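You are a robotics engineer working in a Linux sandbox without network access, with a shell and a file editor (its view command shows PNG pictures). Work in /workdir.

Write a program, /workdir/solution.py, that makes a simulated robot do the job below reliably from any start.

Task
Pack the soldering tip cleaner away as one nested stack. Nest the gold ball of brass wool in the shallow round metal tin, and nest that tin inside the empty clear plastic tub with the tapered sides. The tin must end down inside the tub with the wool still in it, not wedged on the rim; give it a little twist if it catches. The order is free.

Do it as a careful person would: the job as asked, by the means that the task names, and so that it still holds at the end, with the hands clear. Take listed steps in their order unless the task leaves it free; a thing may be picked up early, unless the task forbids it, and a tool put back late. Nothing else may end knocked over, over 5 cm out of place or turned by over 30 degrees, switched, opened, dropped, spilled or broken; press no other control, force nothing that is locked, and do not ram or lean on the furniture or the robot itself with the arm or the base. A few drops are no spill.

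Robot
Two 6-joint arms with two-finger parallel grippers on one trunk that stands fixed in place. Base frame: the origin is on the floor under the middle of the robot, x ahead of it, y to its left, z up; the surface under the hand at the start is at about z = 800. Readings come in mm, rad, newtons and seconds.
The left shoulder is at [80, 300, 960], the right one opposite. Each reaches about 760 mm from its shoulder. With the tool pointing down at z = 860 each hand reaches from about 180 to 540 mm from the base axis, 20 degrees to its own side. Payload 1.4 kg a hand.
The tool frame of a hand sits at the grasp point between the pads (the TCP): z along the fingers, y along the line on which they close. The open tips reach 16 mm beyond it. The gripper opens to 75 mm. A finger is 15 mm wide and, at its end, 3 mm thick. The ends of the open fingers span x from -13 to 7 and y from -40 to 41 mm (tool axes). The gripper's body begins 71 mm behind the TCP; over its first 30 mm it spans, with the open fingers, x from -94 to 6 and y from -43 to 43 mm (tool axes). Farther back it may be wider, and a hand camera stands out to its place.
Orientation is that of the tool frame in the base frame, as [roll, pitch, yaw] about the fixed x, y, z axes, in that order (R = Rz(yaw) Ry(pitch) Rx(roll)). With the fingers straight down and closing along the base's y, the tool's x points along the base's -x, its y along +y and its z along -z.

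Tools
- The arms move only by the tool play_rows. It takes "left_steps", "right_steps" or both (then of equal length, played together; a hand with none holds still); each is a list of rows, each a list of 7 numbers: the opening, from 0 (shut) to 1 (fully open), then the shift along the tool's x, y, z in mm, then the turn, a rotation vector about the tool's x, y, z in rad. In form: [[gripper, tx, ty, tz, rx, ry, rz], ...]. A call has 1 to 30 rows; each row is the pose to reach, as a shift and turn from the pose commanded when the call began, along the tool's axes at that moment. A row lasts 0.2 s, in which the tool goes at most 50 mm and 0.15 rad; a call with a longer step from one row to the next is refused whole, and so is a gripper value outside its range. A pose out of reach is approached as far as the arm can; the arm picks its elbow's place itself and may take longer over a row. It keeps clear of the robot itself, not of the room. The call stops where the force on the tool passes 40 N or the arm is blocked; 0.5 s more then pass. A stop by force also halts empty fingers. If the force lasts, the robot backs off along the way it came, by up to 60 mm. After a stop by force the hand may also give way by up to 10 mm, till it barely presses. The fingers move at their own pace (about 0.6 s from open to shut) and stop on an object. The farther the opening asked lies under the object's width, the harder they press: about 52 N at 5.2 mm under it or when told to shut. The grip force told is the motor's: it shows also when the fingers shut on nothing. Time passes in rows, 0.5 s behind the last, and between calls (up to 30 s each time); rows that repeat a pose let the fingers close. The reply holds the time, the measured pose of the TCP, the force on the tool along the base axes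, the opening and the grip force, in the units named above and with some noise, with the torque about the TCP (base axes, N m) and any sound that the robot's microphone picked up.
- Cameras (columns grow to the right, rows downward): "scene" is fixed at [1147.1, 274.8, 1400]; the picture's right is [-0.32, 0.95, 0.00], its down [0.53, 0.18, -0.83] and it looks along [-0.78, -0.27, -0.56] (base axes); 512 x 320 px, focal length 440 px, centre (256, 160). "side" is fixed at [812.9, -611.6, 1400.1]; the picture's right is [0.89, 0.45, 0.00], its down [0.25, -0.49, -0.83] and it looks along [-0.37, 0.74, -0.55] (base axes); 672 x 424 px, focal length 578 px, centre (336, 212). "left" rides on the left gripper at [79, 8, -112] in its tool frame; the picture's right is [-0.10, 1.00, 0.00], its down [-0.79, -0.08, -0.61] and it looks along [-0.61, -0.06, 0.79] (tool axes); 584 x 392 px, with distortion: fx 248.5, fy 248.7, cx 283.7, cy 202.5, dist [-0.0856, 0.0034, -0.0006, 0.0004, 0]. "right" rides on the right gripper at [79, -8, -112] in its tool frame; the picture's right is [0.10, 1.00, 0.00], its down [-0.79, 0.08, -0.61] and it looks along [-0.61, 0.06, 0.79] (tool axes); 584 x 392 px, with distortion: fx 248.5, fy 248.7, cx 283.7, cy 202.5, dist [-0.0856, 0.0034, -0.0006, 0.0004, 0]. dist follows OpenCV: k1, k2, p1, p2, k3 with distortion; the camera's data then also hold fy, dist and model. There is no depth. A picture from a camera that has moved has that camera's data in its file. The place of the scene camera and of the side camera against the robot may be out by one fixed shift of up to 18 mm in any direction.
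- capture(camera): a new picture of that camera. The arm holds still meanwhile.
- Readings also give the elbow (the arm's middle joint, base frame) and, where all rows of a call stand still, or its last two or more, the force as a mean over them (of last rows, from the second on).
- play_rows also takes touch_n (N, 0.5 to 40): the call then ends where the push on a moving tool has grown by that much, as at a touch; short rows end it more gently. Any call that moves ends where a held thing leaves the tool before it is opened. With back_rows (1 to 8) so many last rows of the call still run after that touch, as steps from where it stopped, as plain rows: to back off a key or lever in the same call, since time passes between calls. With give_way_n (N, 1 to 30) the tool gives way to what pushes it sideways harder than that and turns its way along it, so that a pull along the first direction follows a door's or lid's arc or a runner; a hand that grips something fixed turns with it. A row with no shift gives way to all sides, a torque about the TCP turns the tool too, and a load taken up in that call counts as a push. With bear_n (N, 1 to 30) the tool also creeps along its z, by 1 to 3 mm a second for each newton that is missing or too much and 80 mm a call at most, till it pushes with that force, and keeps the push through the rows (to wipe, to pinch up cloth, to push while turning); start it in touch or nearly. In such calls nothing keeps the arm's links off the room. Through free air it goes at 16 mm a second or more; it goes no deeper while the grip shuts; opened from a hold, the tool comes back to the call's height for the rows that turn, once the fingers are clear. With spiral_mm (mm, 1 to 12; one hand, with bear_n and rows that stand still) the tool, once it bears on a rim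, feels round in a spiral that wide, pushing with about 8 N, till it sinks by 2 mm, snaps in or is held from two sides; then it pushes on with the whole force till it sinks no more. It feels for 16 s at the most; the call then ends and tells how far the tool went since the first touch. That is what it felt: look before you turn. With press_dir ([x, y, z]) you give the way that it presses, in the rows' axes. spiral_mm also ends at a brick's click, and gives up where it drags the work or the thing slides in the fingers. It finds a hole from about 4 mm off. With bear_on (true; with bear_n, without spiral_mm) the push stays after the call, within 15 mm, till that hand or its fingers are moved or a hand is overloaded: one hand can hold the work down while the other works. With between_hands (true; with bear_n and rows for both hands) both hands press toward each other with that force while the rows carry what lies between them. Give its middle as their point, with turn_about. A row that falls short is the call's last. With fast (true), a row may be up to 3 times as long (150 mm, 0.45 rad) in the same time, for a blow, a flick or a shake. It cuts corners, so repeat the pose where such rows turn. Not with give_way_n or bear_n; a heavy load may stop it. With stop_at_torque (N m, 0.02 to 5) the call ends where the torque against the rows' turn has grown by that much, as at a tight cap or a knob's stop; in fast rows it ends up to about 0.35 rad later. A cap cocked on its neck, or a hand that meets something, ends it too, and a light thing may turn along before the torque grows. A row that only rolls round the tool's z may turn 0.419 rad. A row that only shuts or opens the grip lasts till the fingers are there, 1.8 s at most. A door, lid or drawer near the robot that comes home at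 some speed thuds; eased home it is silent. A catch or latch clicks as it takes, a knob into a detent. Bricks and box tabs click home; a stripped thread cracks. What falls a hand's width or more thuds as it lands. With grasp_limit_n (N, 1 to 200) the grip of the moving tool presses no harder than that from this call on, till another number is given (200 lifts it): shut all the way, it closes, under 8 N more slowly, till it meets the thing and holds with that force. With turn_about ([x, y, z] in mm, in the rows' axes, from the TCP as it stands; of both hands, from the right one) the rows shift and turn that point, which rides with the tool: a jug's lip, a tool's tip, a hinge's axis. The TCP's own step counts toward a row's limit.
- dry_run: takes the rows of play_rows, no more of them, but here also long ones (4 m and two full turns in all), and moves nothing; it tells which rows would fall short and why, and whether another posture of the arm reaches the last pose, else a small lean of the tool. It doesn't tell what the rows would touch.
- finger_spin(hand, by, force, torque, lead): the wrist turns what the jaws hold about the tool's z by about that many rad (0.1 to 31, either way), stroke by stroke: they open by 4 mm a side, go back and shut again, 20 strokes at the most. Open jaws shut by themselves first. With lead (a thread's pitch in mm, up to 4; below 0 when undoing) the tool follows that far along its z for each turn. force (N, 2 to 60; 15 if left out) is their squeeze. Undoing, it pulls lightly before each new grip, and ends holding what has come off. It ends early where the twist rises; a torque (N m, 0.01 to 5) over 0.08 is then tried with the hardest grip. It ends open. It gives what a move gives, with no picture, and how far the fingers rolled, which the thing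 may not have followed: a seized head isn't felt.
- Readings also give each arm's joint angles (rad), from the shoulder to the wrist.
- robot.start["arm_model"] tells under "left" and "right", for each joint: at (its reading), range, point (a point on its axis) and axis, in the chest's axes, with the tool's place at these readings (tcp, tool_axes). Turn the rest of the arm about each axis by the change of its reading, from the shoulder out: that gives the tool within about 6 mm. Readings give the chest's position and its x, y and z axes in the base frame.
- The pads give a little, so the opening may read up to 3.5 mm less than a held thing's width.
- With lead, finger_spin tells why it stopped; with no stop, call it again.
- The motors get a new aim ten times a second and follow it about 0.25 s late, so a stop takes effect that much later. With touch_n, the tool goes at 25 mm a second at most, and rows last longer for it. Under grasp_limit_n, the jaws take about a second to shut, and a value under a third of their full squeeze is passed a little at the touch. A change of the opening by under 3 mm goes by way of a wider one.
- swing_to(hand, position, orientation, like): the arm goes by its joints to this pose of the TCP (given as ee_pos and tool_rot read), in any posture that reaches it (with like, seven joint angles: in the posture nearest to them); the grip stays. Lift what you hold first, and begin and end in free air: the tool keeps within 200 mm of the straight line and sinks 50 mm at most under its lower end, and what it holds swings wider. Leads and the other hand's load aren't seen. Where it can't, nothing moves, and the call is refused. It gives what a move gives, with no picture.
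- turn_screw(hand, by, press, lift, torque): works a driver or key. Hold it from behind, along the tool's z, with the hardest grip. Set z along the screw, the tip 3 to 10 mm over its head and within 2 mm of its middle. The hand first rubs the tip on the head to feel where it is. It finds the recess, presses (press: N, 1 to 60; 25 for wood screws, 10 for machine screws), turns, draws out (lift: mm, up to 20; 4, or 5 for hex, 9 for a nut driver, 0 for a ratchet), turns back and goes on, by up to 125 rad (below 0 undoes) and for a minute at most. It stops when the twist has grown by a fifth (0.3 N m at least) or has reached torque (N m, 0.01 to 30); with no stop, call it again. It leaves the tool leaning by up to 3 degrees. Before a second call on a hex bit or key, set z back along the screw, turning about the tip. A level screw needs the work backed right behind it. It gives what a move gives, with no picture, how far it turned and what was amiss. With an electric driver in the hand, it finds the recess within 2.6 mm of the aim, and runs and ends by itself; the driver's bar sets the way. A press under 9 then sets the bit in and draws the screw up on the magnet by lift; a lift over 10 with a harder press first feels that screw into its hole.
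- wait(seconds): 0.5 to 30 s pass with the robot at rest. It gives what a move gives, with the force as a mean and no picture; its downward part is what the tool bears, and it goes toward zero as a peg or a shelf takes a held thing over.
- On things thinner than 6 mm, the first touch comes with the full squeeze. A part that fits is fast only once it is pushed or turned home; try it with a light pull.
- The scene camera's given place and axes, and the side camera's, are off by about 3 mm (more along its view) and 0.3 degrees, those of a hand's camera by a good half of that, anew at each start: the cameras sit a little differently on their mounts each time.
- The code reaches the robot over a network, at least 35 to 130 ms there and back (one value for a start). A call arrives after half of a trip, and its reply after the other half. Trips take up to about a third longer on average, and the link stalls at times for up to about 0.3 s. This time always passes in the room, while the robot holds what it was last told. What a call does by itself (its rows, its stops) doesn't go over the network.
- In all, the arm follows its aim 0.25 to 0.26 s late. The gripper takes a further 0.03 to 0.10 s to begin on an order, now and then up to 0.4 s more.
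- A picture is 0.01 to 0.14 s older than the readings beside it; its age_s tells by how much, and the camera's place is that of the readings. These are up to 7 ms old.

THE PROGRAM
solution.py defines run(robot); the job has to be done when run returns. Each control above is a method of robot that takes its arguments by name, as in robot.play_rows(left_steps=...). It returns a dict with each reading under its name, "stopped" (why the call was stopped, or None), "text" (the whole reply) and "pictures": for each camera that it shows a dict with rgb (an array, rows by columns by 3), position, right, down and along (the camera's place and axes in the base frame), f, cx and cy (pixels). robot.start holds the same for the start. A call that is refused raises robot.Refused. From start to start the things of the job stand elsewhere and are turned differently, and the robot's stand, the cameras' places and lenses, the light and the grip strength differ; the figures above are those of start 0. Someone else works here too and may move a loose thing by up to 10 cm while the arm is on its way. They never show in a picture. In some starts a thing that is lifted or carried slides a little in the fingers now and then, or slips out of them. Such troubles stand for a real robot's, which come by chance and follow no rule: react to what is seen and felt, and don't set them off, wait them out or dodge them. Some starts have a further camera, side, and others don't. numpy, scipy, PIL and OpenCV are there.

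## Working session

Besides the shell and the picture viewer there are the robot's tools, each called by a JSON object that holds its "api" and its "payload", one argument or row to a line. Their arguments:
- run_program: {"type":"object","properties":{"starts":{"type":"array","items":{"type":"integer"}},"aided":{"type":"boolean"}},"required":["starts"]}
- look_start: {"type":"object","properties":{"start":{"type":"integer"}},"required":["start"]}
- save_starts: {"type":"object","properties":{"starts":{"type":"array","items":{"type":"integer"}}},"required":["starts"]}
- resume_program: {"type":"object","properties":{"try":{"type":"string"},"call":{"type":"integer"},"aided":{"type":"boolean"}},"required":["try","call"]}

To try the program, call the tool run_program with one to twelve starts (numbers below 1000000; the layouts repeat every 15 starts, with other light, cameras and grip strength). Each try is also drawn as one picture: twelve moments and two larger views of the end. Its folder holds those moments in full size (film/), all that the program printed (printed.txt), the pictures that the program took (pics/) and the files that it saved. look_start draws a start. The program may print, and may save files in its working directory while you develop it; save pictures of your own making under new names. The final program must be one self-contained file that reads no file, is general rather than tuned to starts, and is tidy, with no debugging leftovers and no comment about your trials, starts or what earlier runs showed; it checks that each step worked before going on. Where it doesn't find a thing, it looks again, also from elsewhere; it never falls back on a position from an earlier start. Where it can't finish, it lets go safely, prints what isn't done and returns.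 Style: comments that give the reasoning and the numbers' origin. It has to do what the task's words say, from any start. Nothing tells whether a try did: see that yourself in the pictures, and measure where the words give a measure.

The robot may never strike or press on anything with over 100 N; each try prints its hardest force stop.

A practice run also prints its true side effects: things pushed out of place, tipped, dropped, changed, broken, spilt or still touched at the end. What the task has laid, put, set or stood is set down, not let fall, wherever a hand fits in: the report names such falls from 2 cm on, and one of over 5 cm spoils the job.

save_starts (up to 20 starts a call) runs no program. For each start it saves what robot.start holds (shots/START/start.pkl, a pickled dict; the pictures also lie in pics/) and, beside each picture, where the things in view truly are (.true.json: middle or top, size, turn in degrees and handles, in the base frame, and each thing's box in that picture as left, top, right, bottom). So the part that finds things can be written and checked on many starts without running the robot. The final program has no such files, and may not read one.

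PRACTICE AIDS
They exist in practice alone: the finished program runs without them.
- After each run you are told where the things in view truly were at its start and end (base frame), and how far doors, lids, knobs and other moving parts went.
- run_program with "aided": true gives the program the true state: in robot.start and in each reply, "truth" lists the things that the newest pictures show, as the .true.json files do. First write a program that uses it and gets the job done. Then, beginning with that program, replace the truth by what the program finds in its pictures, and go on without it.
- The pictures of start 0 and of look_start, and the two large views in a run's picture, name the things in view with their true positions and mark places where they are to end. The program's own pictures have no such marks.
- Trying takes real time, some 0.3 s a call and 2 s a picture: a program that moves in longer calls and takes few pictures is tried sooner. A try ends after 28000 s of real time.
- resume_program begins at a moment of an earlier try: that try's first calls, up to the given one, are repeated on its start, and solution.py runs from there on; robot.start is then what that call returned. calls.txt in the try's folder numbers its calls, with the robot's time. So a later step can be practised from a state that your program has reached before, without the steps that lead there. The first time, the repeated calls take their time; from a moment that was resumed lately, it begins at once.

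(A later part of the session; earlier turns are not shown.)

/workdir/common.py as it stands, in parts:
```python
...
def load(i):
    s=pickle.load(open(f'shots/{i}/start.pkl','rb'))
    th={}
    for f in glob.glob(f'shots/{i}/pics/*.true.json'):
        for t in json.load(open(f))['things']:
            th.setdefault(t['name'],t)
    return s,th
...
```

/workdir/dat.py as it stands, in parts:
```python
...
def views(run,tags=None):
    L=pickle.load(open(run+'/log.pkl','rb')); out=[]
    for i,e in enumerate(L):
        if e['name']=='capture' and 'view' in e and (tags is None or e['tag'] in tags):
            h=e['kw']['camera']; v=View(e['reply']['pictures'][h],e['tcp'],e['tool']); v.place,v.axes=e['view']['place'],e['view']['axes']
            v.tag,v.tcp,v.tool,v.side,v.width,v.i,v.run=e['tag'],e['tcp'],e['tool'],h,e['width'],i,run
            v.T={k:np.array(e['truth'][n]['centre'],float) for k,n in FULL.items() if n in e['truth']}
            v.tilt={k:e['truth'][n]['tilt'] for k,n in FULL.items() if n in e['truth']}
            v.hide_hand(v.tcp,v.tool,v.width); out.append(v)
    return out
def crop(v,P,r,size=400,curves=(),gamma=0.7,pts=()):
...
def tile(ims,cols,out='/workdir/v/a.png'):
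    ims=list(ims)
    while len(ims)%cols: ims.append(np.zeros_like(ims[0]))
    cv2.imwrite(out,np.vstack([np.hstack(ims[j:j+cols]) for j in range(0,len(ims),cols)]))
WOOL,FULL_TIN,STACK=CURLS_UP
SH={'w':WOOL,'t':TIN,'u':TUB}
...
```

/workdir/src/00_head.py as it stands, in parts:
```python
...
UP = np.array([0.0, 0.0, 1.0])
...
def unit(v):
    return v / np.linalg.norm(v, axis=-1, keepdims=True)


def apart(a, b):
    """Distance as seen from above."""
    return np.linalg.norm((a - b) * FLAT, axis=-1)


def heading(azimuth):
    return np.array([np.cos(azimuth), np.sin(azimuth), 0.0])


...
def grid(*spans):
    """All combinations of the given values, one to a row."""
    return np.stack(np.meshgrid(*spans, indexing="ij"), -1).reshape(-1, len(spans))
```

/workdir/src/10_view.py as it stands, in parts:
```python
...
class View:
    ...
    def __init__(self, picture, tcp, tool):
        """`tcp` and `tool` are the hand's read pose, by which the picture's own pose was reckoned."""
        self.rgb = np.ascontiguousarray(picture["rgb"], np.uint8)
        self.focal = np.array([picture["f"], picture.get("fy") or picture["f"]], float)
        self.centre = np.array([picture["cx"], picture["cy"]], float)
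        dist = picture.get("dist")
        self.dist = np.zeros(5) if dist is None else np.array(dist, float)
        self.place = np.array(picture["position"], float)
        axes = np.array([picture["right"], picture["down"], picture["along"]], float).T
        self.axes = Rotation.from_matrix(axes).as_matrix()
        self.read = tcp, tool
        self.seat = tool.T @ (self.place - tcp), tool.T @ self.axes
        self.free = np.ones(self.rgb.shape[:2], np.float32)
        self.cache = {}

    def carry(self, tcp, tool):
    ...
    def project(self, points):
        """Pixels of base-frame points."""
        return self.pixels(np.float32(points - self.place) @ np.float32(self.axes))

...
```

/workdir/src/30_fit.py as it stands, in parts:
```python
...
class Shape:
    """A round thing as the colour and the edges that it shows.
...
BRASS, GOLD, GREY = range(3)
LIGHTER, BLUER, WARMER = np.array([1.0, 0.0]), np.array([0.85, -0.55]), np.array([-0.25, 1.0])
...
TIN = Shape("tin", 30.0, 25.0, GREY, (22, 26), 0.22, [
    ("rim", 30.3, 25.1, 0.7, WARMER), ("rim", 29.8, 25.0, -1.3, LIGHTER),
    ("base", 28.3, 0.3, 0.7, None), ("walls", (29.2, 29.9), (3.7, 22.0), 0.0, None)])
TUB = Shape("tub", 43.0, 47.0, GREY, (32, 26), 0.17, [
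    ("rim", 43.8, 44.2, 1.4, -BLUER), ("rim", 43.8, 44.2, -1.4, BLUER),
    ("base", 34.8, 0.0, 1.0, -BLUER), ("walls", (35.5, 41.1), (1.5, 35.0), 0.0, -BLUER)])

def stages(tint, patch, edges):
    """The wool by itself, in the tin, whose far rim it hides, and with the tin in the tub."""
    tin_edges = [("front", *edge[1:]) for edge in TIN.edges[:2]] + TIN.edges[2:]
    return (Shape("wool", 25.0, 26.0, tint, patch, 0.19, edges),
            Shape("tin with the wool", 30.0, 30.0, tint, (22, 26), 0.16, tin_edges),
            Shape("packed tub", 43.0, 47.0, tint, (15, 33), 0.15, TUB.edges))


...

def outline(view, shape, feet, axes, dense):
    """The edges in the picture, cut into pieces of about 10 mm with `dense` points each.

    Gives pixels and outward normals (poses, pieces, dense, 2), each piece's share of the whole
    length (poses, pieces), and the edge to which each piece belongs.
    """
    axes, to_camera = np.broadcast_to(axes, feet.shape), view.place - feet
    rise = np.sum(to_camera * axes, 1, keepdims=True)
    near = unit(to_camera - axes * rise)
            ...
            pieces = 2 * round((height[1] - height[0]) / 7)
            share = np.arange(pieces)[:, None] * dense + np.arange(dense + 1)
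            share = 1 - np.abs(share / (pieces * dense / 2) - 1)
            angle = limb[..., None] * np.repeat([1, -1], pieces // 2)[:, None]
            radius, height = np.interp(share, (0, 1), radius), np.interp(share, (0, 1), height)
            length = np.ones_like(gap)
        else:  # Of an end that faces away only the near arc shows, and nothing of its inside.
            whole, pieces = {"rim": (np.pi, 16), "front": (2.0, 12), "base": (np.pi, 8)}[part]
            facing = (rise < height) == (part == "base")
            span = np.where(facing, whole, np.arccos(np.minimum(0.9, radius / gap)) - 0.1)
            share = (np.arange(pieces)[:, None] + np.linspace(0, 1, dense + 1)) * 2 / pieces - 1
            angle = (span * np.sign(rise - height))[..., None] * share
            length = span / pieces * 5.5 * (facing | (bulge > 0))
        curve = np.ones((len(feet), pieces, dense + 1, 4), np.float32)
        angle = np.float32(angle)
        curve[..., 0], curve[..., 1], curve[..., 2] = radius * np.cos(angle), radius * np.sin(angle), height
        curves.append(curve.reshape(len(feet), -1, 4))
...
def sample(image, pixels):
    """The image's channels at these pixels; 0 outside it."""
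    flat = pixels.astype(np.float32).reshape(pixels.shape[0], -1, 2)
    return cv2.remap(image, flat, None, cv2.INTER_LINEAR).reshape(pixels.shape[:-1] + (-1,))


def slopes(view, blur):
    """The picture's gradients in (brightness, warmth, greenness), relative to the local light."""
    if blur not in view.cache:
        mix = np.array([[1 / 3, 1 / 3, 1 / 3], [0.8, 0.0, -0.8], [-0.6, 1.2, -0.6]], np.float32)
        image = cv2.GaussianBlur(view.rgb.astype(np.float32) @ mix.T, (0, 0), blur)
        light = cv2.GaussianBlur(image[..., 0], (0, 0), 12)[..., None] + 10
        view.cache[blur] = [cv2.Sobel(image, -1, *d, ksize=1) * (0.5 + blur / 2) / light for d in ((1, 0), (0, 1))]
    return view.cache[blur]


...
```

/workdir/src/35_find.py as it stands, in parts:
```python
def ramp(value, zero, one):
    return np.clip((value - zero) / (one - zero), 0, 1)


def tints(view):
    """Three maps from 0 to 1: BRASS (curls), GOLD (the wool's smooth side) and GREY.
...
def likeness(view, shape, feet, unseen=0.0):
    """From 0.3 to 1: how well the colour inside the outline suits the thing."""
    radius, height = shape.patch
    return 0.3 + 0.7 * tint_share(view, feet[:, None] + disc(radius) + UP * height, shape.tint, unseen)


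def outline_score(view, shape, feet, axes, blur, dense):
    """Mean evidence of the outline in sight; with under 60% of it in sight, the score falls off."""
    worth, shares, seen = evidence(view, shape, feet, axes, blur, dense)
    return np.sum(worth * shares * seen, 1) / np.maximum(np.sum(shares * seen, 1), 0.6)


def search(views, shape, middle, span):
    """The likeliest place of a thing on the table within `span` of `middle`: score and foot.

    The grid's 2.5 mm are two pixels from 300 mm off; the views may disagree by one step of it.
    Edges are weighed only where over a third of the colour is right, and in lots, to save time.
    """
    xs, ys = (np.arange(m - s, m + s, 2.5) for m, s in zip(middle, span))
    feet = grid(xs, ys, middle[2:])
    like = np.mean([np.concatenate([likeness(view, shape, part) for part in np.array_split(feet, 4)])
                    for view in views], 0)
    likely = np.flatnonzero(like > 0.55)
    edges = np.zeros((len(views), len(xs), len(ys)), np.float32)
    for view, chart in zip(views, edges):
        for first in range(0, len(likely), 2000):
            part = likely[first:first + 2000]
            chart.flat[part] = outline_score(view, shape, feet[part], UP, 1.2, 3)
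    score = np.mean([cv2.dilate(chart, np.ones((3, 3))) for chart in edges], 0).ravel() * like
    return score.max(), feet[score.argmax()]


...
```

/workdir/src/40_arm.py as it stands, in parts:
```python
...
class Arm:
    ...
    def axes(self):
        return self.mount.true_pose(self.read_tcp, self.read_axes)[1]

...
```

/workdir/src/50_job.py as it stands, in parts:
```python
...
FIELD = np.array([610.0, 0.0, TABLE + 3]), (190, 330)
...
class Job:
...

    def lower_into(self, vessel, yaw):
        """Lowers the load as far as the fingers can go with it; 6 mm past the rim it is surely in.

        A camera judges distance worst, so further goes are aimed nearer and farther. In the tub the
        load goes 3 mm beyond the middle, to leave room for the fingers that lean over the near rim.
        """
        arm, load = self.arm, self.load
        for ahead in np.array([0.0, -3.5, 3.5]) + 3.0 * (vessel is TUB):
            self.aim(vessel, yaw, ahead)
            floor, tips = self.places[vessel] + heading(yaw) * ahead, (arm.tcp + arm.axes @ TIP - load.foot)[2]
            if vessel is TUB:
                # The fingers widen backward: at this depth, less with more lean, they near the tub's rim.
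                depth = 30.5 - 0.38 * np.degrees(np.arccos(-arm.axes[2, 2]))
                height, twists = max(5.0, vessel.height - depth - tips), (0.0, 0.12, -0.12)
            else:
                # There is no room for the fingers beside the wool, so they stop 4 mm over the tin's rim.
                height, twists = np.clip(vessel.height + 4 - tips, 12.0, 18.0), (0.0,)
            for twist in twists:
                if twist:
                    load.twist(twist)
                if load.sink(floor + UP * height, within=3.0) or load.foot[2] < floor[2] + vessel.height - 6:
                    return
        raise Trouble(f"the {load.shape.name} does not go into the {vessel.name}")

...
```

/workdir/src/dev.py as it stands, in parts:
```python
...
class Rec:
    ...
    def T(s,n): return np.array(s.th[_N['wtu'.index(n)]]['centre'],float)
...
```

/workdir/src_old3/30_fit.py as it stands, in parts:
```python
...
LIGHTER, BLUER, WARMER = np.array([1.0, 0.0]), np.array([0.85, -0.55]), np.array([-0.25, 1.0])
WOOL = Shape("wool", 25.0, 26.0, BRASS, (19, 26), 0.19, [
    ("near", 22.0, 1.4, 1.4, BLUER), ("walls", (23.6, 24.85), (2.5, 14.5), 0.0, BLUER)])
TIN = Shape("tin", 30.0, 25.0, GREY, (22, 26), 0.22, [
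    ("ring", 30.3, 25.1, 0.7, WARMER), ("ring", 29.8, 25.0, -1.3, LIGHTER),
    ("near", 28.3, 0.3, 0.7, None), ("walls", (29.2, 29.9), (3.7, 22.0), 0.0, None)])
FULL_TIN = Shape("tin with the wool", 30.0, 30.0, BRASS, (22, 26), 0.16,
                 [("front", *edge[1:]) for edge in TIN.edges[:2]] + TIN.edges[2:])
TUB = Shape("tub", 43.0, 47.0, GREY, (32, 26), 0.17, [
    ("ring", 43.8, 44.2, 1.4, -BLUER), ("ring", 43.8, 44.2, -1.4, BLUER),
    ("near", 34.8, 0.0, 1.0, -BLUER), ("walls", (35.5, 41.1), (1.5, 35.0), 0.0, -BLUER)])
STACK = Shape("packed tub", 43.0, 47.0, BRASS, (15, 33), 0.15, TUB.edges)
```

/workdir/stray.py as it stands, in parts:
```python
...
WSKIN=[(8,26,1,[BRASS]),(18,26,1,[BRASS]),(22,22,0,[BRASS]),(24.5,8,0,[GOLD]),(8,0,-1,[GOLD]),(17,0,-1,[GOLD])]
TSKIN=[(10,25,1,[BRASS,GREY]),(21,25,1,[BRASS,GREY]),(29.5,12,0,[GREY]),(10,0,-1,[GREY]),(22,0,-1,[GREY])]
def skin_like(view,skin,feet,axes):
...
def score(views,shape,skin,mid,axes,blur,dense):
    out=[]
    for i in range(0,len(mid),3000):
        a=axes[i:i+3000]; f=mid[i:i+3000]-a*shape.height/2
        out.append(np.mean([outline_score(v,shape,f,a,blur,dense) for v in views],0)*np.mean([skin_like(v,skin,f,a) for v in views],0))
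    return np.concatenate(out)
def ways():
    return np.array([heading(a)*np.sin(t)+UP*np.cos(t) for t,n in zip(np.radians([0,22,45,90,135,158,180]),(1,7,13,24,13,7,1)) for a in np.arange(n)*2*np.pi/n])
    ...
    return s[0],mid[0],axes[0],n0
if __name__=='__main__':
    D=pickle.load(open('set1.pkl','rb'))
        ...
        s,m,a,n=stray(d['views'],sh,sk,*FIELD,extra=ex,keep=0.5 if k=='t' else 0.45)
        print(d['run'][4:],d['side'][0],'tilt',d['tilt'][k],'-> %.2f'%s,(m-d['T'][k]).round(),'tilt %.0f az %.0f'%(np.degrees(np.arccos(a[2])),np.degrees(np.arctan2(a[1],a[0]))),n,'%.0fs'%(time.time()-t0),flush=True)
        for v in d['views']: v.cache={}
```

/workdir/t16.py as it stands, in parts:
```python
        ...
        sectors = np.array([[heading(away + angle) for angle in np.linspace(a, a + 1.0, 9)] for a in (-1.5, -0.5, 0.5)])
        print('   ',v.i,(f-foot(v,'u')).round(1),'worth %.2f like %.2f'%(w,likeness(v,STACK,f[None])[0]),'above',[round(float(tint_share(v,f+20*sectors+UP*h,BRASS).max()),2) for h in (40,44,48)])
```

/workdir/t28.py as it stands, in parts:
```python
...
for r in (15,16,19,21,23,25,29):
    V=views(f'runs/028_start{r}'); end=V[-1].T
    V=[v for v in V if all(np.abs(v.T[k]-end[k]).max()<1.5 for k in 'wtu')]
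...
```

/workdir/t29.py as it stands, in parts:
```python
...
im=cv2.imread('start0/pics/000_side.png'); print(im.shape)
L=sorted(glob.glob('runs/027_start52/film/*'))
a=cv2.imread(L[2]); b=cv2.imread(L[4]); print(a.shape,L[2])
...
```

```bash
cd /workdir && cat > chg.py <<'E'
from dat import *
def change(view,before):
    h,w=view.free.shape
    px=grid(np.arange(h),np.arange(w))[:,::-1]
    rays=view.rays(px)@view.axes.T
    P=view.place+rays*((FIELD[0][2]-view.place[2])/np.minimum(rays[:,2:],-0.05))
    src=before.project(P).reshape(h,w,2)
    old=sample(before.rgb,src); ok=sample(before.free,src)[...,0]*view.free
    g=lambda im:cv2.cvtColor(im,cv2.COLOR_RGB2GRAY)
    a,b=(cv2.GaussianBlur(np.log(im.astype(np.float32)+10),(0,0),1.2) for im in (view.rgb,old))
    # residual shift
    best=None
    out=[]
    for dx,dy in grid(np.arange(-3,4),np.arange(-3,4)):
        d=a-np.roll(b,(dx,dy),(0,1))
        m=d.mean(2,keepdims=True)
        out.append(np.sqrt(m[...,0]**2+9*np.sum((d-m)**2,2)))
    return np.min([cv2.GaussianBlur(o,(0,0),1.5) for o in out],0)*ok
if __name__=='__main__':
    ims=[]
    for run,i in (('028_start16',102),('028_start19',118),('028_start29',105),('027_start52',99)):
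        V=views('runs/'+run,('survey',)); now=[v for v in V if v.i>=i][:4]; bef=[v for v in V if v.side==now[0].side][:4]
        print(run,[v.i for v in bef],[round(float(np.linalg.norm(a.place-b.place))) for a,b in zip(now,bef)])
        for k in (1,):
            t0=time.time(); c=change(now[k],bef[k]); print(time.time()-t0)
            ims+=[now[k].rgb[::-1,::-1,::-1][40:330].copy(),cv2.cvtColor(np.uint8(np.clip(c*600,0,255))[::-1,::-1][40:330].copy(),cv2.COLOR_GRAY2BGR)]
    tile(ims,2)
E
python3 chg.py
```

```text
028_start16 [13, 15, 17, 19] [5, 5, 3, 5]
0.8912723064422607
028_start19 [14, 16, 18, 20] [10, 13, 8, 10]
0.796144962310791
028_start29 [62, 64, 66, 68] [3, 6, 4, 6]
0.7985320091247559
027_start52 [14, 16, 18, 20] [31, 42, 42, 47]
0.9411783218383789
```

View /workdir/v/a.png

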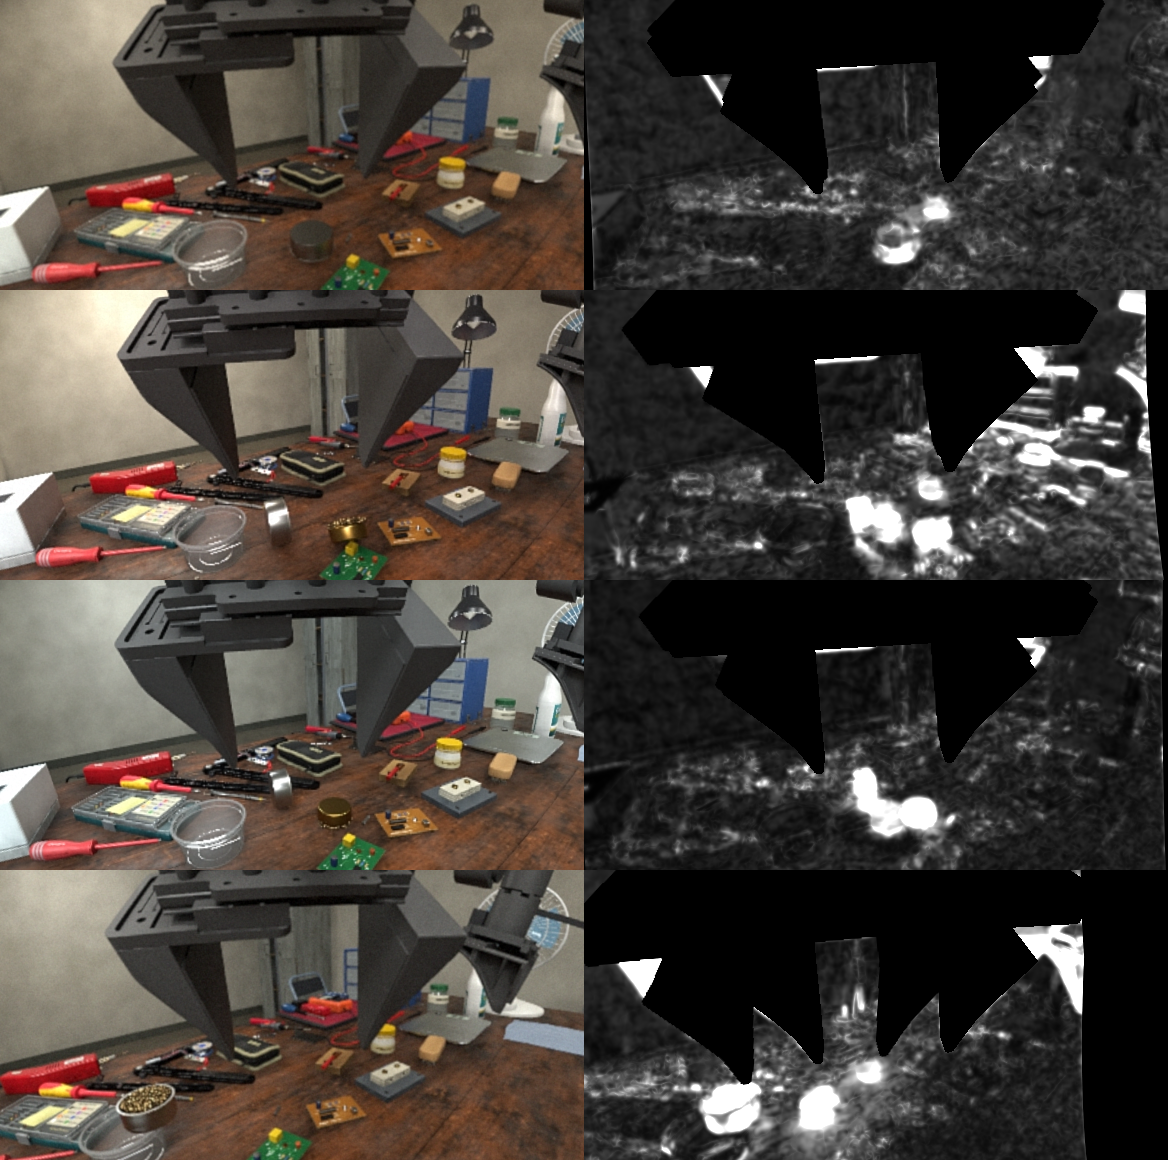

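```bash
cd /workdir && python3 - <<'E'
p='src/30_fit.py'; s=open(p).read()
s=s.replace('''facing = (rise < height) == (part == "base")''','''facing = (height - rise if part == "base" else rise - height) > 0.15 * gap''')
open(p,'w').write(s)
E
cat > stray2.py <<'E'
from stray import *
WANY=Shape('wool',25,26,0,0,0,[("base",22.0,1.4,1.4,None),("walls",(23.6,24.85),(2.5,17),0.0,None)])
TANY=Shape('tin',30,25,0,0,0,[("rim",30.3,25.1,0.7,None),("rim",29.8,25.0,-1.3,LIGHTER),("base",28.3,0.3,0.7,None),("walls",(29.2,29.9),(3.7,22.0),0.0,None)])
def local(views,shape,skin,c,span=15):
    rng=np.random.default_rng(0)
    A=ways(); P=c+grid(*[np.arange(-span,span+1,5.)]*2,[-6,0,6])
    mid=np.repeat(P,len(A),0); axes=np.tile(A,(len(P),1))
    s=score(views,shape,skin,mid,axes,2.5,2)
    k=np.argsort(-s)[:300]; mid,axes=mid[k],axes[k]
    for sig,blur,n in ((3,1.7,150),(2,1.7,80),(1.5,1.2,40),(1,1.2,30),(0.7,1.2,20),(0.5,1.2,20)):
        J=rng.normal(size=(len(mid),40,6))*sig; J[:,0]=0
        m=(mid[:,None]+J[...,:3]*[1,1,0.6]); a=unit(axes[:,None]+J[...,3:]/30)
        s=score(views,shape,skin,m.reshape(-1,3),a.reshape(-1,3),blur,3).reshape(len(mid),-1)
        j=s.argmax(1); i=np.argsort(-s.max(1))[:n]; mid,axes,s=m[i,j[i]],a[i,j[i]],s[i,j[i]]
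    o=s[axes@axes[0]<0.7]
    return s[0],mid[0],axes[0],(o[0] if len(o) else 0)
def closesets():
    for r in (15,16,19,21,23,24,25,29):
        V=[v for v in views(f'runs/028_start{r}') if v.tag=='lower_into']
        end=V[-1].T; V=[v for v in V if all(np.abs(v.T[k]-end[k]).max()<1.5 for k in 'wtu')]
        for side in ('left','right'):
            S=[v for v in V if v.side==side]
            yield r,side,S[:3],S[-3:]
if __name__=='__main__':
    k=sys.argv[1]; ims=[]
    for r,side,VW,VT in closesets():
        V=VW if k=='w' else VT; T,tl=V[0].T,V[0].tilt
        if k=='w' and apart(T['w'],T['t'])<5: continue
        sh,sk=(WANY,WSKIN) if k=='w' else (TANY,TSKIN)
        t0=time.time(); s,m,a,o=local(V,sh,sk,T[k]+[5,-4,3])
        f=(m-a*sh.height/2)[None]
        print(r,side[0],'tilt',tl[k],'-> %.2f other %.2f'%(s,o),(m-T[k]).round(),'tilt %.0f az %.0f'%(np.degrees(np.arccos(a[2])),np.degrees(np.arctan2(a[1],a[0]))),'like %.2f'%np.mean([skin_like(v,sk,f,a[None]) for v in V]),'%.0fs'%(time.time()-t0),flush=True)
        v=V[0]; p=outline(v,sh,f,a[None],2); p=p[0][0][p[2][0]>0].reshape(-1,2); ims.append(crop(v,m,48,160,pts=[(p,(0,255,0))]))
    tile(ims,8,f'v/{k}.png')
E
python3 stray2.py w > o1.txt & timeout 550 python3 stray2.py t > o2.txt; wait; cat o1.txt; echo; cat o2.txt; python3 -c "
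import cv2,numpy as np; cv2.imwrite('v/a.png',np.vstack([cv2.imread('v/w.png'),cv2.imread('v/t.png')]))"
```

```text
19 l tilt 40 -> 0.21 other 0.00 [-8. -2. 10.] tilt 37 az -21 like 0.86 1s
19 r tilt 40 -> 0.27 other 0.00 [10.  7. -5.] tilt 40 az -19 like 0.85 1s
21 l tilt 180 -> 0.24 other 0.00 [19. -9. -5.] tilt 178 az -19 like 0.77 1s
21 r tilt 180 -> 0.23 other 0.00 [10.  4. -5.] tilt 176 az -105 like 0.59 1s
25 l tilt 160 -> 0.20 other 0.00 [14. -6. -5.] tilt 164 az 71 like 0.81 1s
25 r tilt 160 -> 0.29 other 0.00 [ 8.  4. -0.] tilt 161 az 64 like 0.74 1s
29 l tilt 180 -> 0.28 other 0.00 [-5.  1.  7.] tilt 173 az 124 like 0.82 1s
29 r tilt 180 -> 0.32 other 0.00 [13.  4. -6.] tilt 176 az -24 like 0.84 1s

15 l tilt 0 -> 0.21 other 0.00 [ 8. -3. -2.] tilt 3 az -173 like 0.80 3s
15 r tilt 0 -> 0.15 other 0.15 [ 6.  8. -4.] tilt 14 az 33 like 0.70 3s
16 l tilt 180 -> 0.20 other 0.19 [-8.  4.  9.] tilt 177 az 126 like 0.69 4s
16 r tilt 180 -> 0.27 other 0.00 [ 0. -3.  8.] tilt 179 az -24 like 0.75 3s
19 l tilt 90 -> 0.18 other 0.17 [-10.   1.   9.] tilt 90 az -103 like 0.68 2s
19 r tilt 90 -> 0.22 other 0.22 [10.  8.  0.] tilt 93 az -104 like 0.70 2s
21 l tilt 90 -> 0.18 other 0.17 [18. -7. -2.] tilt 94 az -94 like 0.78 3s
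21 r tilt 90 -> 0.23 other 0.23 [10.  6. -4.] tilt 95 az -94 like 0.83 3s
23 l tilt 180 -> 0.20 other 0.00 [11. -7. -4.] tilt 176 az 5 like 0.60 3s
23 r tilt 180 -> 0.22 other 0.00 [-4. -4.  8.] tilt 179 az -89 like 0.70 3s
24 l tilt 0 -> 0.17 other 0.00 [12.  2. -3.] tilt 51 az 172 like 0.89 3s
24 r tilt 0 -> 0.17 other 0.16 [ 5.  6. -4.] tilt 14 az 22 like 0.68 3s
25 l tilt 0 -> 0.27 other 0.27 [11. -4. -1.] tilt 1 az -158 like 0.72 3s
25 r tilt 0 -> 0.26 other 0.25 [12.  4. -3.] tilt 176 az 46 like 0.66 3s
29 l tilt 90 -> 0.23 other 0.21 [21. 20. 10.] tilt 157 az 154 like 0.92 3s
29 r tilt 90 -> 0.25 other 0.00 [13.  2. -2.] tilt 92 az 76 like 0.86 3s
```

View /workdir/v/a.png

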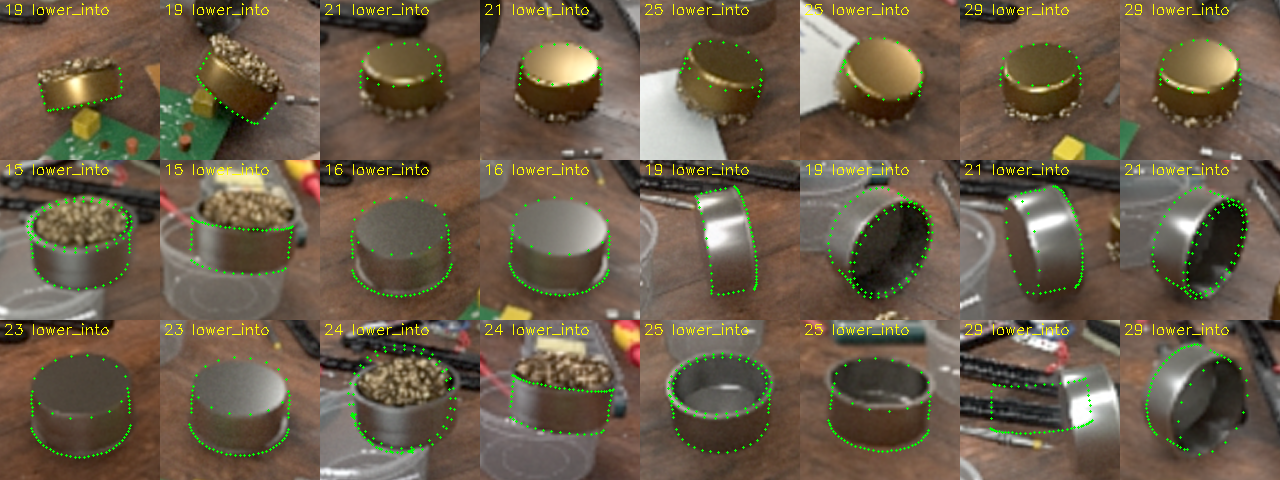

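```bash
cd /workdir && python3 - <<'E'
p='src/30_fit.py'; s=open(p).read()
a=s.index('def stages('); b=s.index('def outline(')
s=s[:a].rstrip('\n')+'''
WOOL = Shape("wool", 25.0, 26.0, BRASS, (19, 26), 0.19, [
    ("base", 22.0, 1.4, 1.4, BLUER), ("walls", (23.6, 24.85), (2.5, 14.5), 0.0, BLUER)])
# In the tin the wool hides the far rim; in the tub only its curls show plainly.
FULL = Shape("tin with the wool", 30.0, 30.0, BRASS, (22, 26), 0.16,
             [("front", *edge[1:]) for edge in TIN.edges[:2]] + TIN.edges[2:])
STACK = Shape("packed tub", 43.0, 47.0, BRASS, (15, 33), 0.15, TUB.edges)


class Loose:
    """A thing as it shows after a fall, any way up and against any background.

    Its skin is a list of rings: (radius, height, facing, tints), facing being 1 on top, 0 on the
    wall and -1 below.
    """

    def __init__(self, shape, skin):
        self.shape, self.skin, self.radius, self.height = shape, skin, shape.radius, shape.height
        self.edges = [(*edge[:4], edge[4] if edge[3] < 0 else None) for edge in shape.edges]

    def half_span(self, cosine):
        """Half its extent along a line that makes this cosine with its axis."""
        return self.radius * np.sqrt(np.maximum(0, 1 - cosine ** 2)) + self.height / 2 * np.abs(cosine)


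LOOSE_TIN = Loose(TIN, [(10, 25, 1, [BRASS, GREY]), (21, 25, 1, [BRASS, GREY]), (29.5, 12, 0, [GREY]),
                        (10, 0, -1, [GREY]), (22, 0, -1, [GREY])])
LOOSE_WOOL = Loose(WOOL, [(8, 26, 1, [BRASS]), (18, 26, 1, [BRASS]), (22, 22, 0, [BRASS]), (24.5, 8, 0, [GOLD]),
                          (8, 0, -1, [GOLD]), (17, 0, -1, [GOLD])])


'''+s[b:]
open(p,'w').write(s)
p='src/10_view.py'; s=open(p).read()
s=s.replace('''        self.cache = {}
''','''        self.changed = np.ones_like(self.free)
        self.cache = {}
''')
open(p,'w').write(s)
open('src/37_stray.py','w').write('''

# --------------------------------------------------------------------------------- fallen things

def mark_changes(view, before):
    """Marks where a view differs from an earlier one from about the same place.

    The earlier one is laid over it by way of the table's plane, give or take 3 pixels for what
    stands on the table. Grain and glints then leave under 0.08 in log colour, a new thing over 0.2.
    """
    rows, columns = view.free.shape
    rays = view.rays(grid(np.arange(rows), np.arange(columns))[:, ::-1]) @ view.axes.T
    table = view.place + rays * (FIELD[0][2] - view.place[2]) / np.minimum(rays[:, 2:], -0.05)
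    source = before.project(table).reshape(rows, columns, 2)
    new, old = (cv2.GaussianBlur(np.log(image.astype(np.float32) + 10), (0, 0), 1.2)
                for image in (view.rgb, sample(before.rgb, source)))
    gaps = []
    for shift in grid(np.arange(-3, 4), np.arange(-3, 4)):
        gap = new - np.roll(old, shift, (0, 1))
        light = gap.mean(2)
        gaps.append(cv2.GaussianBlur(np.sqrt(light ** 2 + 27 * gap.var(2)), (0, 0), 1.5))
    known = sample(before.free, source)[..., 0] > 0.9
    view.changed = np.where(known, ramp(np.min(gaps, 0), 0.08, 0.2), 0.4).astype(np.float32)


def skin_likeness(view, loose, feet, axes):
    """From 0 to 1: how well the colours suit the thing in these poses, and how new they are there."""
    to_camera = view.place - feet
    rise = np.sum(unit(to_camera) * axes, 1)
    near = unit(unit(to_camera) - axes * rise[:, None])
    basis = np.stack([near, np.cross(axes, near), axes], 1)
    total = weight = 0.0
    for radius, height, facing, colours in loose.skin:
        ring = [heading(angle) * radius + UP * height for angle in np.linspace(-1, 1, 5) * (2.5 if facing else 0.9)]
        pixels = view.project(feet[:, None] + np.array(ring) @ basis)
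        seen, new = (sample(image, pixels)[..., 0] for image in (view.free, view.changed))
        suits = (0.3 + 0.7 * sample(tints(view), pixels)[..., colours].max(-1)) * (0.2 + 0.8 * new)
        area = np.maximum(0, rise * facing) if facing else np.sqrt(1 - rise * rise)
        total, weight = total + area * np.sum(suits * seen, 1), weight + area * np.maximum(seen.sum(1), 2)
    return total / weight


def loose_score(views, loose, centres, axes, blur, dense):
    feet = centres - axes * loose.height / 2
    return (np.mean([outline_score(view, loose, feet, axes, blur, dense) for view in views], 0)
            * np.mean([skin_likeness(view, loose, feet, axes) for view in views], 0))


# Axes about 25 degrees apart, and 15 for a thing on its side.
WAYS_UP = np.array([heading(2 * np.pi * k / count) * np.sin(tilt) + UP * np.cos(tilt)
                    for tilt, count in zip(np.radians([0, 22, 45, 90, 135, 158, 180]), (1, 7, 13, 24, 13, 7, 1))
                    for k in range(count)])


def find_loose(views, loose, middle, span, top):
    rng = np.random.default_rng(0)
    spots = grid(*(np.arange(m - s, m + s, 5.0) for m, s in zip(middle, span)), middle[2] + np.arange(13, top, 8))
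    ball = 12 * np.r_[np.eye(3), -np.eye(3), np.zeros((1, 3))]
    colours = sorted({colour for ring in loose.skin for colour in ring[3]})
    promise = 0
    for view in views:
        pixels = view.project(spots[:, None] + ball)
        promise += np.mean((0.3 + sample(tints(view), pixels)[..., colours].max(-1)) * sample(view.changed, pixels)[..., 0], 1)
    spots = spots[np.argsort(-promise)[:NSPOT]]
    gap = spots[:, None, 2] - middle[2] - loose.half_span(WAYS_UP[:, 2])
    k, j = np.nonzero(gap > -5)
    centres, axes = spots[k], WAYS_UP[j]

    def score(centres, axes, blur, dense):
        s = np.concatenate([loose_score(views, loose, centres[i:i + 3000], axes[i:i + 3000], blur, dense) for i in range(0, len(axes), 3000)])
        gap = np.abs(centres[:, 2] - middle[2] - loose.half_span(axes[:, 2]))
        aslant = np.minimum(np.abs(axes[:, 2]), np.hypot(axes[:, 0], axes[:, 1]))
        return s * (1 - 0.15 * ramp(gap, 2, 8)) * (1 - 0.15 * ramp(aslant, 0.03, 0.25))

    s = score(centres, axes, 2.2, 2)
    best = np.argsort(-s)[:300]
    centres, axes = centres[best], axes[best]
    for spread, blur, keep in ((3, 1.7, 150), (2, 1.7, 80), (1.5, 1.2, 40), (1, 1.2, 20), (0.7, 1.2, 10), (0.5, 1.2, 1)):
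        steps = rng.normal(size=(len(axes), 40, 6)) * spread
        steps[:, 0] = 0
        centres, axes = centres[:, None] + steps[..., :3], unit(axes[:, None] + steps[..., 3:] / loose.radius)
        s = score(centres.reshape(-1, 3), axes.reshape(-1, 3), blur, 3).reshape(len(axes), -1)
        best = np.argsort(-s.max(1))[:keep]
        centres, axes = centres[best, s.argmax(1)[best]], axes[best, s.argmax(1)[best]]
    return s.max(), centres[0], axes[0]
NSPOT=1500
''')
E
sed -i 's/^WOOL,FULL_TIN,STACK=CURLS_UP/FULL_TIN=FULL/; s/^FULL={/NAMES={/; s/FULL.items()/NAMES.items()/g' dat.py
cat > t32.py <<'E'
from dat import *
D=pickle.load(open('set1.pkl','rb'))
odd=lambda d:max(d['tilt'].values())>10 or d['T']['t'][2]>820
k=sys.argv[1]; ims=[]
for d in [d for d in D if odd(d)]:
    b=[e for e in D if e['run']==d['run'] and e['side']==d['side']][0]
    if b is d or odd(b): continue
    for v,w in zip(d['views'],b['views']): mark_changes(v,w)
    t0=time.time(); L=LOOSE_WOOL if k=='w' else LOOSE_TIN
    s,m,a=find_loose(d['views'],L,*FIELD,70)
    print(d['run'][4:],d['side'][0],'tilt',d['tilt'][k],'z',d['T'][k][2],'-> %.2f'%s,(m-d['T'][k]).round(),'tilt %.0f az %.0f'%(np.degrees(np.arccos(a[2])),np.degrees(np.arctan2(a[1],a[0]))),'%.0fs'%(time.time()-t0),flush=True)
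    for v in d['views']: v.cache={}
E
python3 t32.py w > o1.txt 2>&1 & timeout 550 python3 t32.py t > o2.txt; wait; paste o1.txt o2.txt
```

```text
Traceback (most recent call last):	
  File "/workdir/t32.py", line 10, in <module>	
    s,m,a=find_loose(d['views'],L,*FIELD,70)	
          ~~~~~~~~~~^^^^^^^^^^^^^^^^^^^^^^^^	
  File "<string>", line 574, in find_loose	
  File "<string>", line 337, in sample	
cv2.error: OpenCV(4.12.0) /io/opencv/modules/imgproc/src/imgwarp.cpp:1713: error: (-215:Assertion failed) dst.cols < SHRT_MAX && dst.rows < SHRT_MAX && src.cols < SHRT_MAX && src.rows < SHRT_MAX in function 'remap'	
	Traceback (most recent call last):
  File "/workdir/t32.py", line 10, in <module>
    s,m,a=find_loose(d['views'],L,*FIELD,70)
          ~~~~~~~~~~^^^^^^^^^^^^^^^^^^^^^^^^
  File "<string>", line 574, in find_loose
  File "<string>", line 337, in sample
cv2.error: OpenCV(4.12.0) /io/opencv/modules/imgproc/src/imgwarp.cpp:1713: error: (-215:Assertion failed) dst.cols < SHRT_MAX && dst.rows < SHRT_MAX && src.cols < SHRT_MAX && src.rows < SHRT_MAX in function 'remap'
```

```bash
cd /workdir && python3 - <<'E'
p='src/30_fit.py'; s=open(p).read()
s=s.replace('''def slopes(''','''def in_lots(function, *arrays):
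    """A function of many poses, worked out 3000 at a time to keep the arrays small."""
    return np.concatenate([function(*(array[first:first + 3000] for array in arrays))
                           for first in range(0, len(arrays[0]), 3000)] or [[]])


def slopes(''')
open(p,'w').write(s)
p='src/35_find.py'; s=open(p).read()
a=s.index('    like = np.mean([np.concatenate'); b=s.index('    score = np.mean([cv2.dilate')
s=s[:a]+'''    like = np.mean([in_lots(lambda lot: likeness(view, shape, lot), feet) for view in views], 0)
    likely = np.flatnonzero(like > 0.55)
    edges = np.zeros((len(views), len(xs), len(ys)), np.float32)
    for view, chart in zip(views, edges):
        chart.flat[likely] = in_lots(lambda lot: outline_score(view, shape, lot, UP, 1.2, 3), feet[likely])
'''+s[b:]
s=s.replace("Edges are weighed only where over a third of the colour is right, and in lots, to save time.","Edges are weighed only where over a third of the colour is right, to save time.")
open(p,'w').write(s)
p='src/37_stray.py'; s=open(p).read()
a=s.index('    promise = 0'); b=s.index('    gap = spots[')
s=s[:a]+'''
    def promise(view, lot):
        pixels = view.project(lot[:, None] + ball)
        return np.mean((0.3 + sample(tints(view), pixels)[..., colours].max(-1)) * sample(view.changed, pixels)[..., 0], 1)

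    spots = spots[np.argsort(-in_lots(lambda lot: sum(promise(view, lot) for view in views), spots))[:NSPOT]]
'''+s[b:]
s=s.replace("s = np.concatenate([loose_score(views, loose, centres[i:i + 3000], axes[i:i + 3000], blur, dense) for i in range(0, len(axes), 3000)])","s = in_lots(lambda *lot: loose_score(views, loose, *lot, blur, dense), centres, axes)")
open(p,'w').write(s)
E
python3 t32.py w > o1.txt 2>&1 & timeout 550 python3 t32.py t > o2.txt; wait; cat o1.txt; echo; cat o2.txt
```

```text
start47 r tilt 180 z 813.0 -> 0.26 [10. -2.  2.] tilt 179 az 75 3s
start52 l tilt 0 z 864.0 -> 0.18 [101. -28. -33.] tilt 79 az 169 3s
start52 r tilt 0 z 864.0 -> 0.15 [ 7. -5. -4.] tilt 2 az 152 3s
start15 l tilt 0 z 864.0 -> 0.17 [100. -51. -34.] tilt 80 az 147 3s
start15 r tilt 0 z 864.0 -> 0.12 [12. -3. -3.] tilt 3 az 119 3s
start16 l tilt 180 z 813.0 -> 0.15 [   4. -355.   27.] tilt 179 az -9 3s
start16 r tilt 180 z 813.0 -> 0.14 [   7. -346.   28.] tilt 179 az 136 3s
start19 l tilt 40 z 825.0 -> 0.26 [  40. -323.   26.] tilt 178 az -23 3s
start19 r tilt 40 z 825.0 -> 0.19 [ 7. -0.  1.] tilt 35 az -26 3s
start21 l tilt 180 z 813.0 -> 0.16 [-15.  17.  16.] tilt 62 az 131 3s
start21 r tilt 180 z 813.0 -> 0.20 [ 2. -6. -1.] tilt 178 az -90 3s
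start23 l tilt 180 z 813.0 -> 0.15 [  -6. -340.   29.] tilt 178 az 32 3s
start23 r tilt 180 z 813.0 -> 0.08 [ -26. -339.   41.] tilt 173 az -140 3s
start24 l tilt 0 z 864.0 -> 0.17 [ 95. -49. -32.] tilt 80 az 147 4s
start24 r tilt 0 z 864.0 -> 0.17 [ 5. -8. -5.] tilt 2 az 155 4s
start25 l tilt 160 z 816.0 -> 0.18 [ 8. -4.  4.] tilt 164 az 77 5s
start25 r tilt 160 z 816.0 -> 0.17 [ 8. -6.  1.] tilt 172 az 95 4s
start29 l tilt 180 z 813.0 -> 0.26 [-4.  0.  1.] tilt 179 az -81 3s
start29 r tilt 180 z 813.0 -> 0.22 [ 4. -6. -1.] tilt 178 az -56 3s
start12 l tilt 28 z 829.0 -> 0.19 [-3. -0. -3.] tilt 21 az -25 3s

start47 r tilt 0 z 812.0 -> 0.20 [ 113. -129.   10.] tilt 161 az -170 10s
start52 l tilt 0 z 860.0 -> 0.17 [1. 3. 3.] tilt 2 az 180 8s
start52 r tilt 0 z 860.0 -> 0.11 [ 45.  94. -25.] tilt 88 az -37 9s
start15 l tilt 0 z 860.0 -> 0.15 [ 4. -0.  3.] tilt 2 az -166 9s
start15 r tilt 0 z 860.0 -> 0.18 [-112. -130.  -32.] tilt 147 az -167 8s
start16 l tilt 180 z 817.0 -> 0.19 [-2. -2. -2.] tilt 178 az -60 8s
start16 r tilt 180 z 817.0 -> 0.17 [7. 1. 1.] tilt 178 az -14 7s
start19 l tilt 90 z 830.0 -> 0.20 [ -11. -419.   -4.] tilt 161 az 146 9s
start19 r tilt 90 z 830.0 -> 0.19 [ 100. -184.   -6.] tilt 23 az 13 10s
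start21 l tilt 90 z 830.0 -> 0.15 [ 90. -53.  -5.] tilt 158 az 147 9s
start21 r tilt 90 z 830.0 -> 0.22 [ -2. -10.   1.] tilt 90 az -92 9s
start23 l tilt 180 z 817.0 -> 0.16 [ 9. -4. -3.] tilt 179 az -48 8s
start23 r tilt 180 z 817.0 -> 0.17 [ 1.  2. -2.] tilt 178 az 46 8s
start24 l tilt 0 z 860.0 -> 0.15 [ 1. -0.  3.] tilt 2 az 155 8s
start24 r tilt 0 z 860.0 -> 0.14 [ 3. -4. -2.] tilt 3 az 71 9s
start25 l tilt 0 z 812.0 -> 0.24 [13. -7.  4.] tilt 1 az 165 9s
start25 r tilt 0 z 812.0 -> 0.22 [39. 19.  7.] tilt 169 az -129 7s
start29 l tilt 90 z 830.0 -> 0.19 [26. -7. -5.] tilt 23 az -16 7s
start29 r tilt 90 z 830.0 -> 0.25 [ 4. -8.  1.] tilt 90 az 78 7s
start12 l tilt 0 z 812.0 -> 0.19 [91. 30. 13.] tilt 25 az -58 8s
```

```bash
cd /workdir && cat > t33.py <<'E'
from dat import *
D=pickle.load(open('set1.pkl','rb'))
ims=[]
for run,side,k in (('028_start19','left',1),('028_start21','right',3),('028_start29','left',2),('028_start23','left',3)):
    d=[e for e in D if e['run']==run and e['side']==side][-1]; v=d['views'][k]
    bx,by=slopes(v,1.2); g=cv2.GaussianBlur(np.sqrt(np.sum(bx**2+by**2,2)),(0,0),1.0)
    T=tints(v); c=v.project(d['T']['t']).astype(int)
    def cut(im): return cv2.resize(cv2.getRectSubPix(im,(160,100),(float(c[0]),float(c[1])))[::-1,::-1],None,fx=2,fy=2,interpolation=cv2.INTER_NEAREST)
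    gr=lambda m:cv2.cvtColor(np.uint8(np.clip(m,0,1)*255),cv2.COLOR_GRAY2BGR)
    ims+=[cut(np.uint8(255*(v.rgb[:,:,::-1]/255.)**.75)),cut(gr(g/0.25)),cut(gr(T[...,2])),cut(gr(T[...,1]))]
tile(ims,4)
E
python3 t33.py
```

```text
(no output)
```

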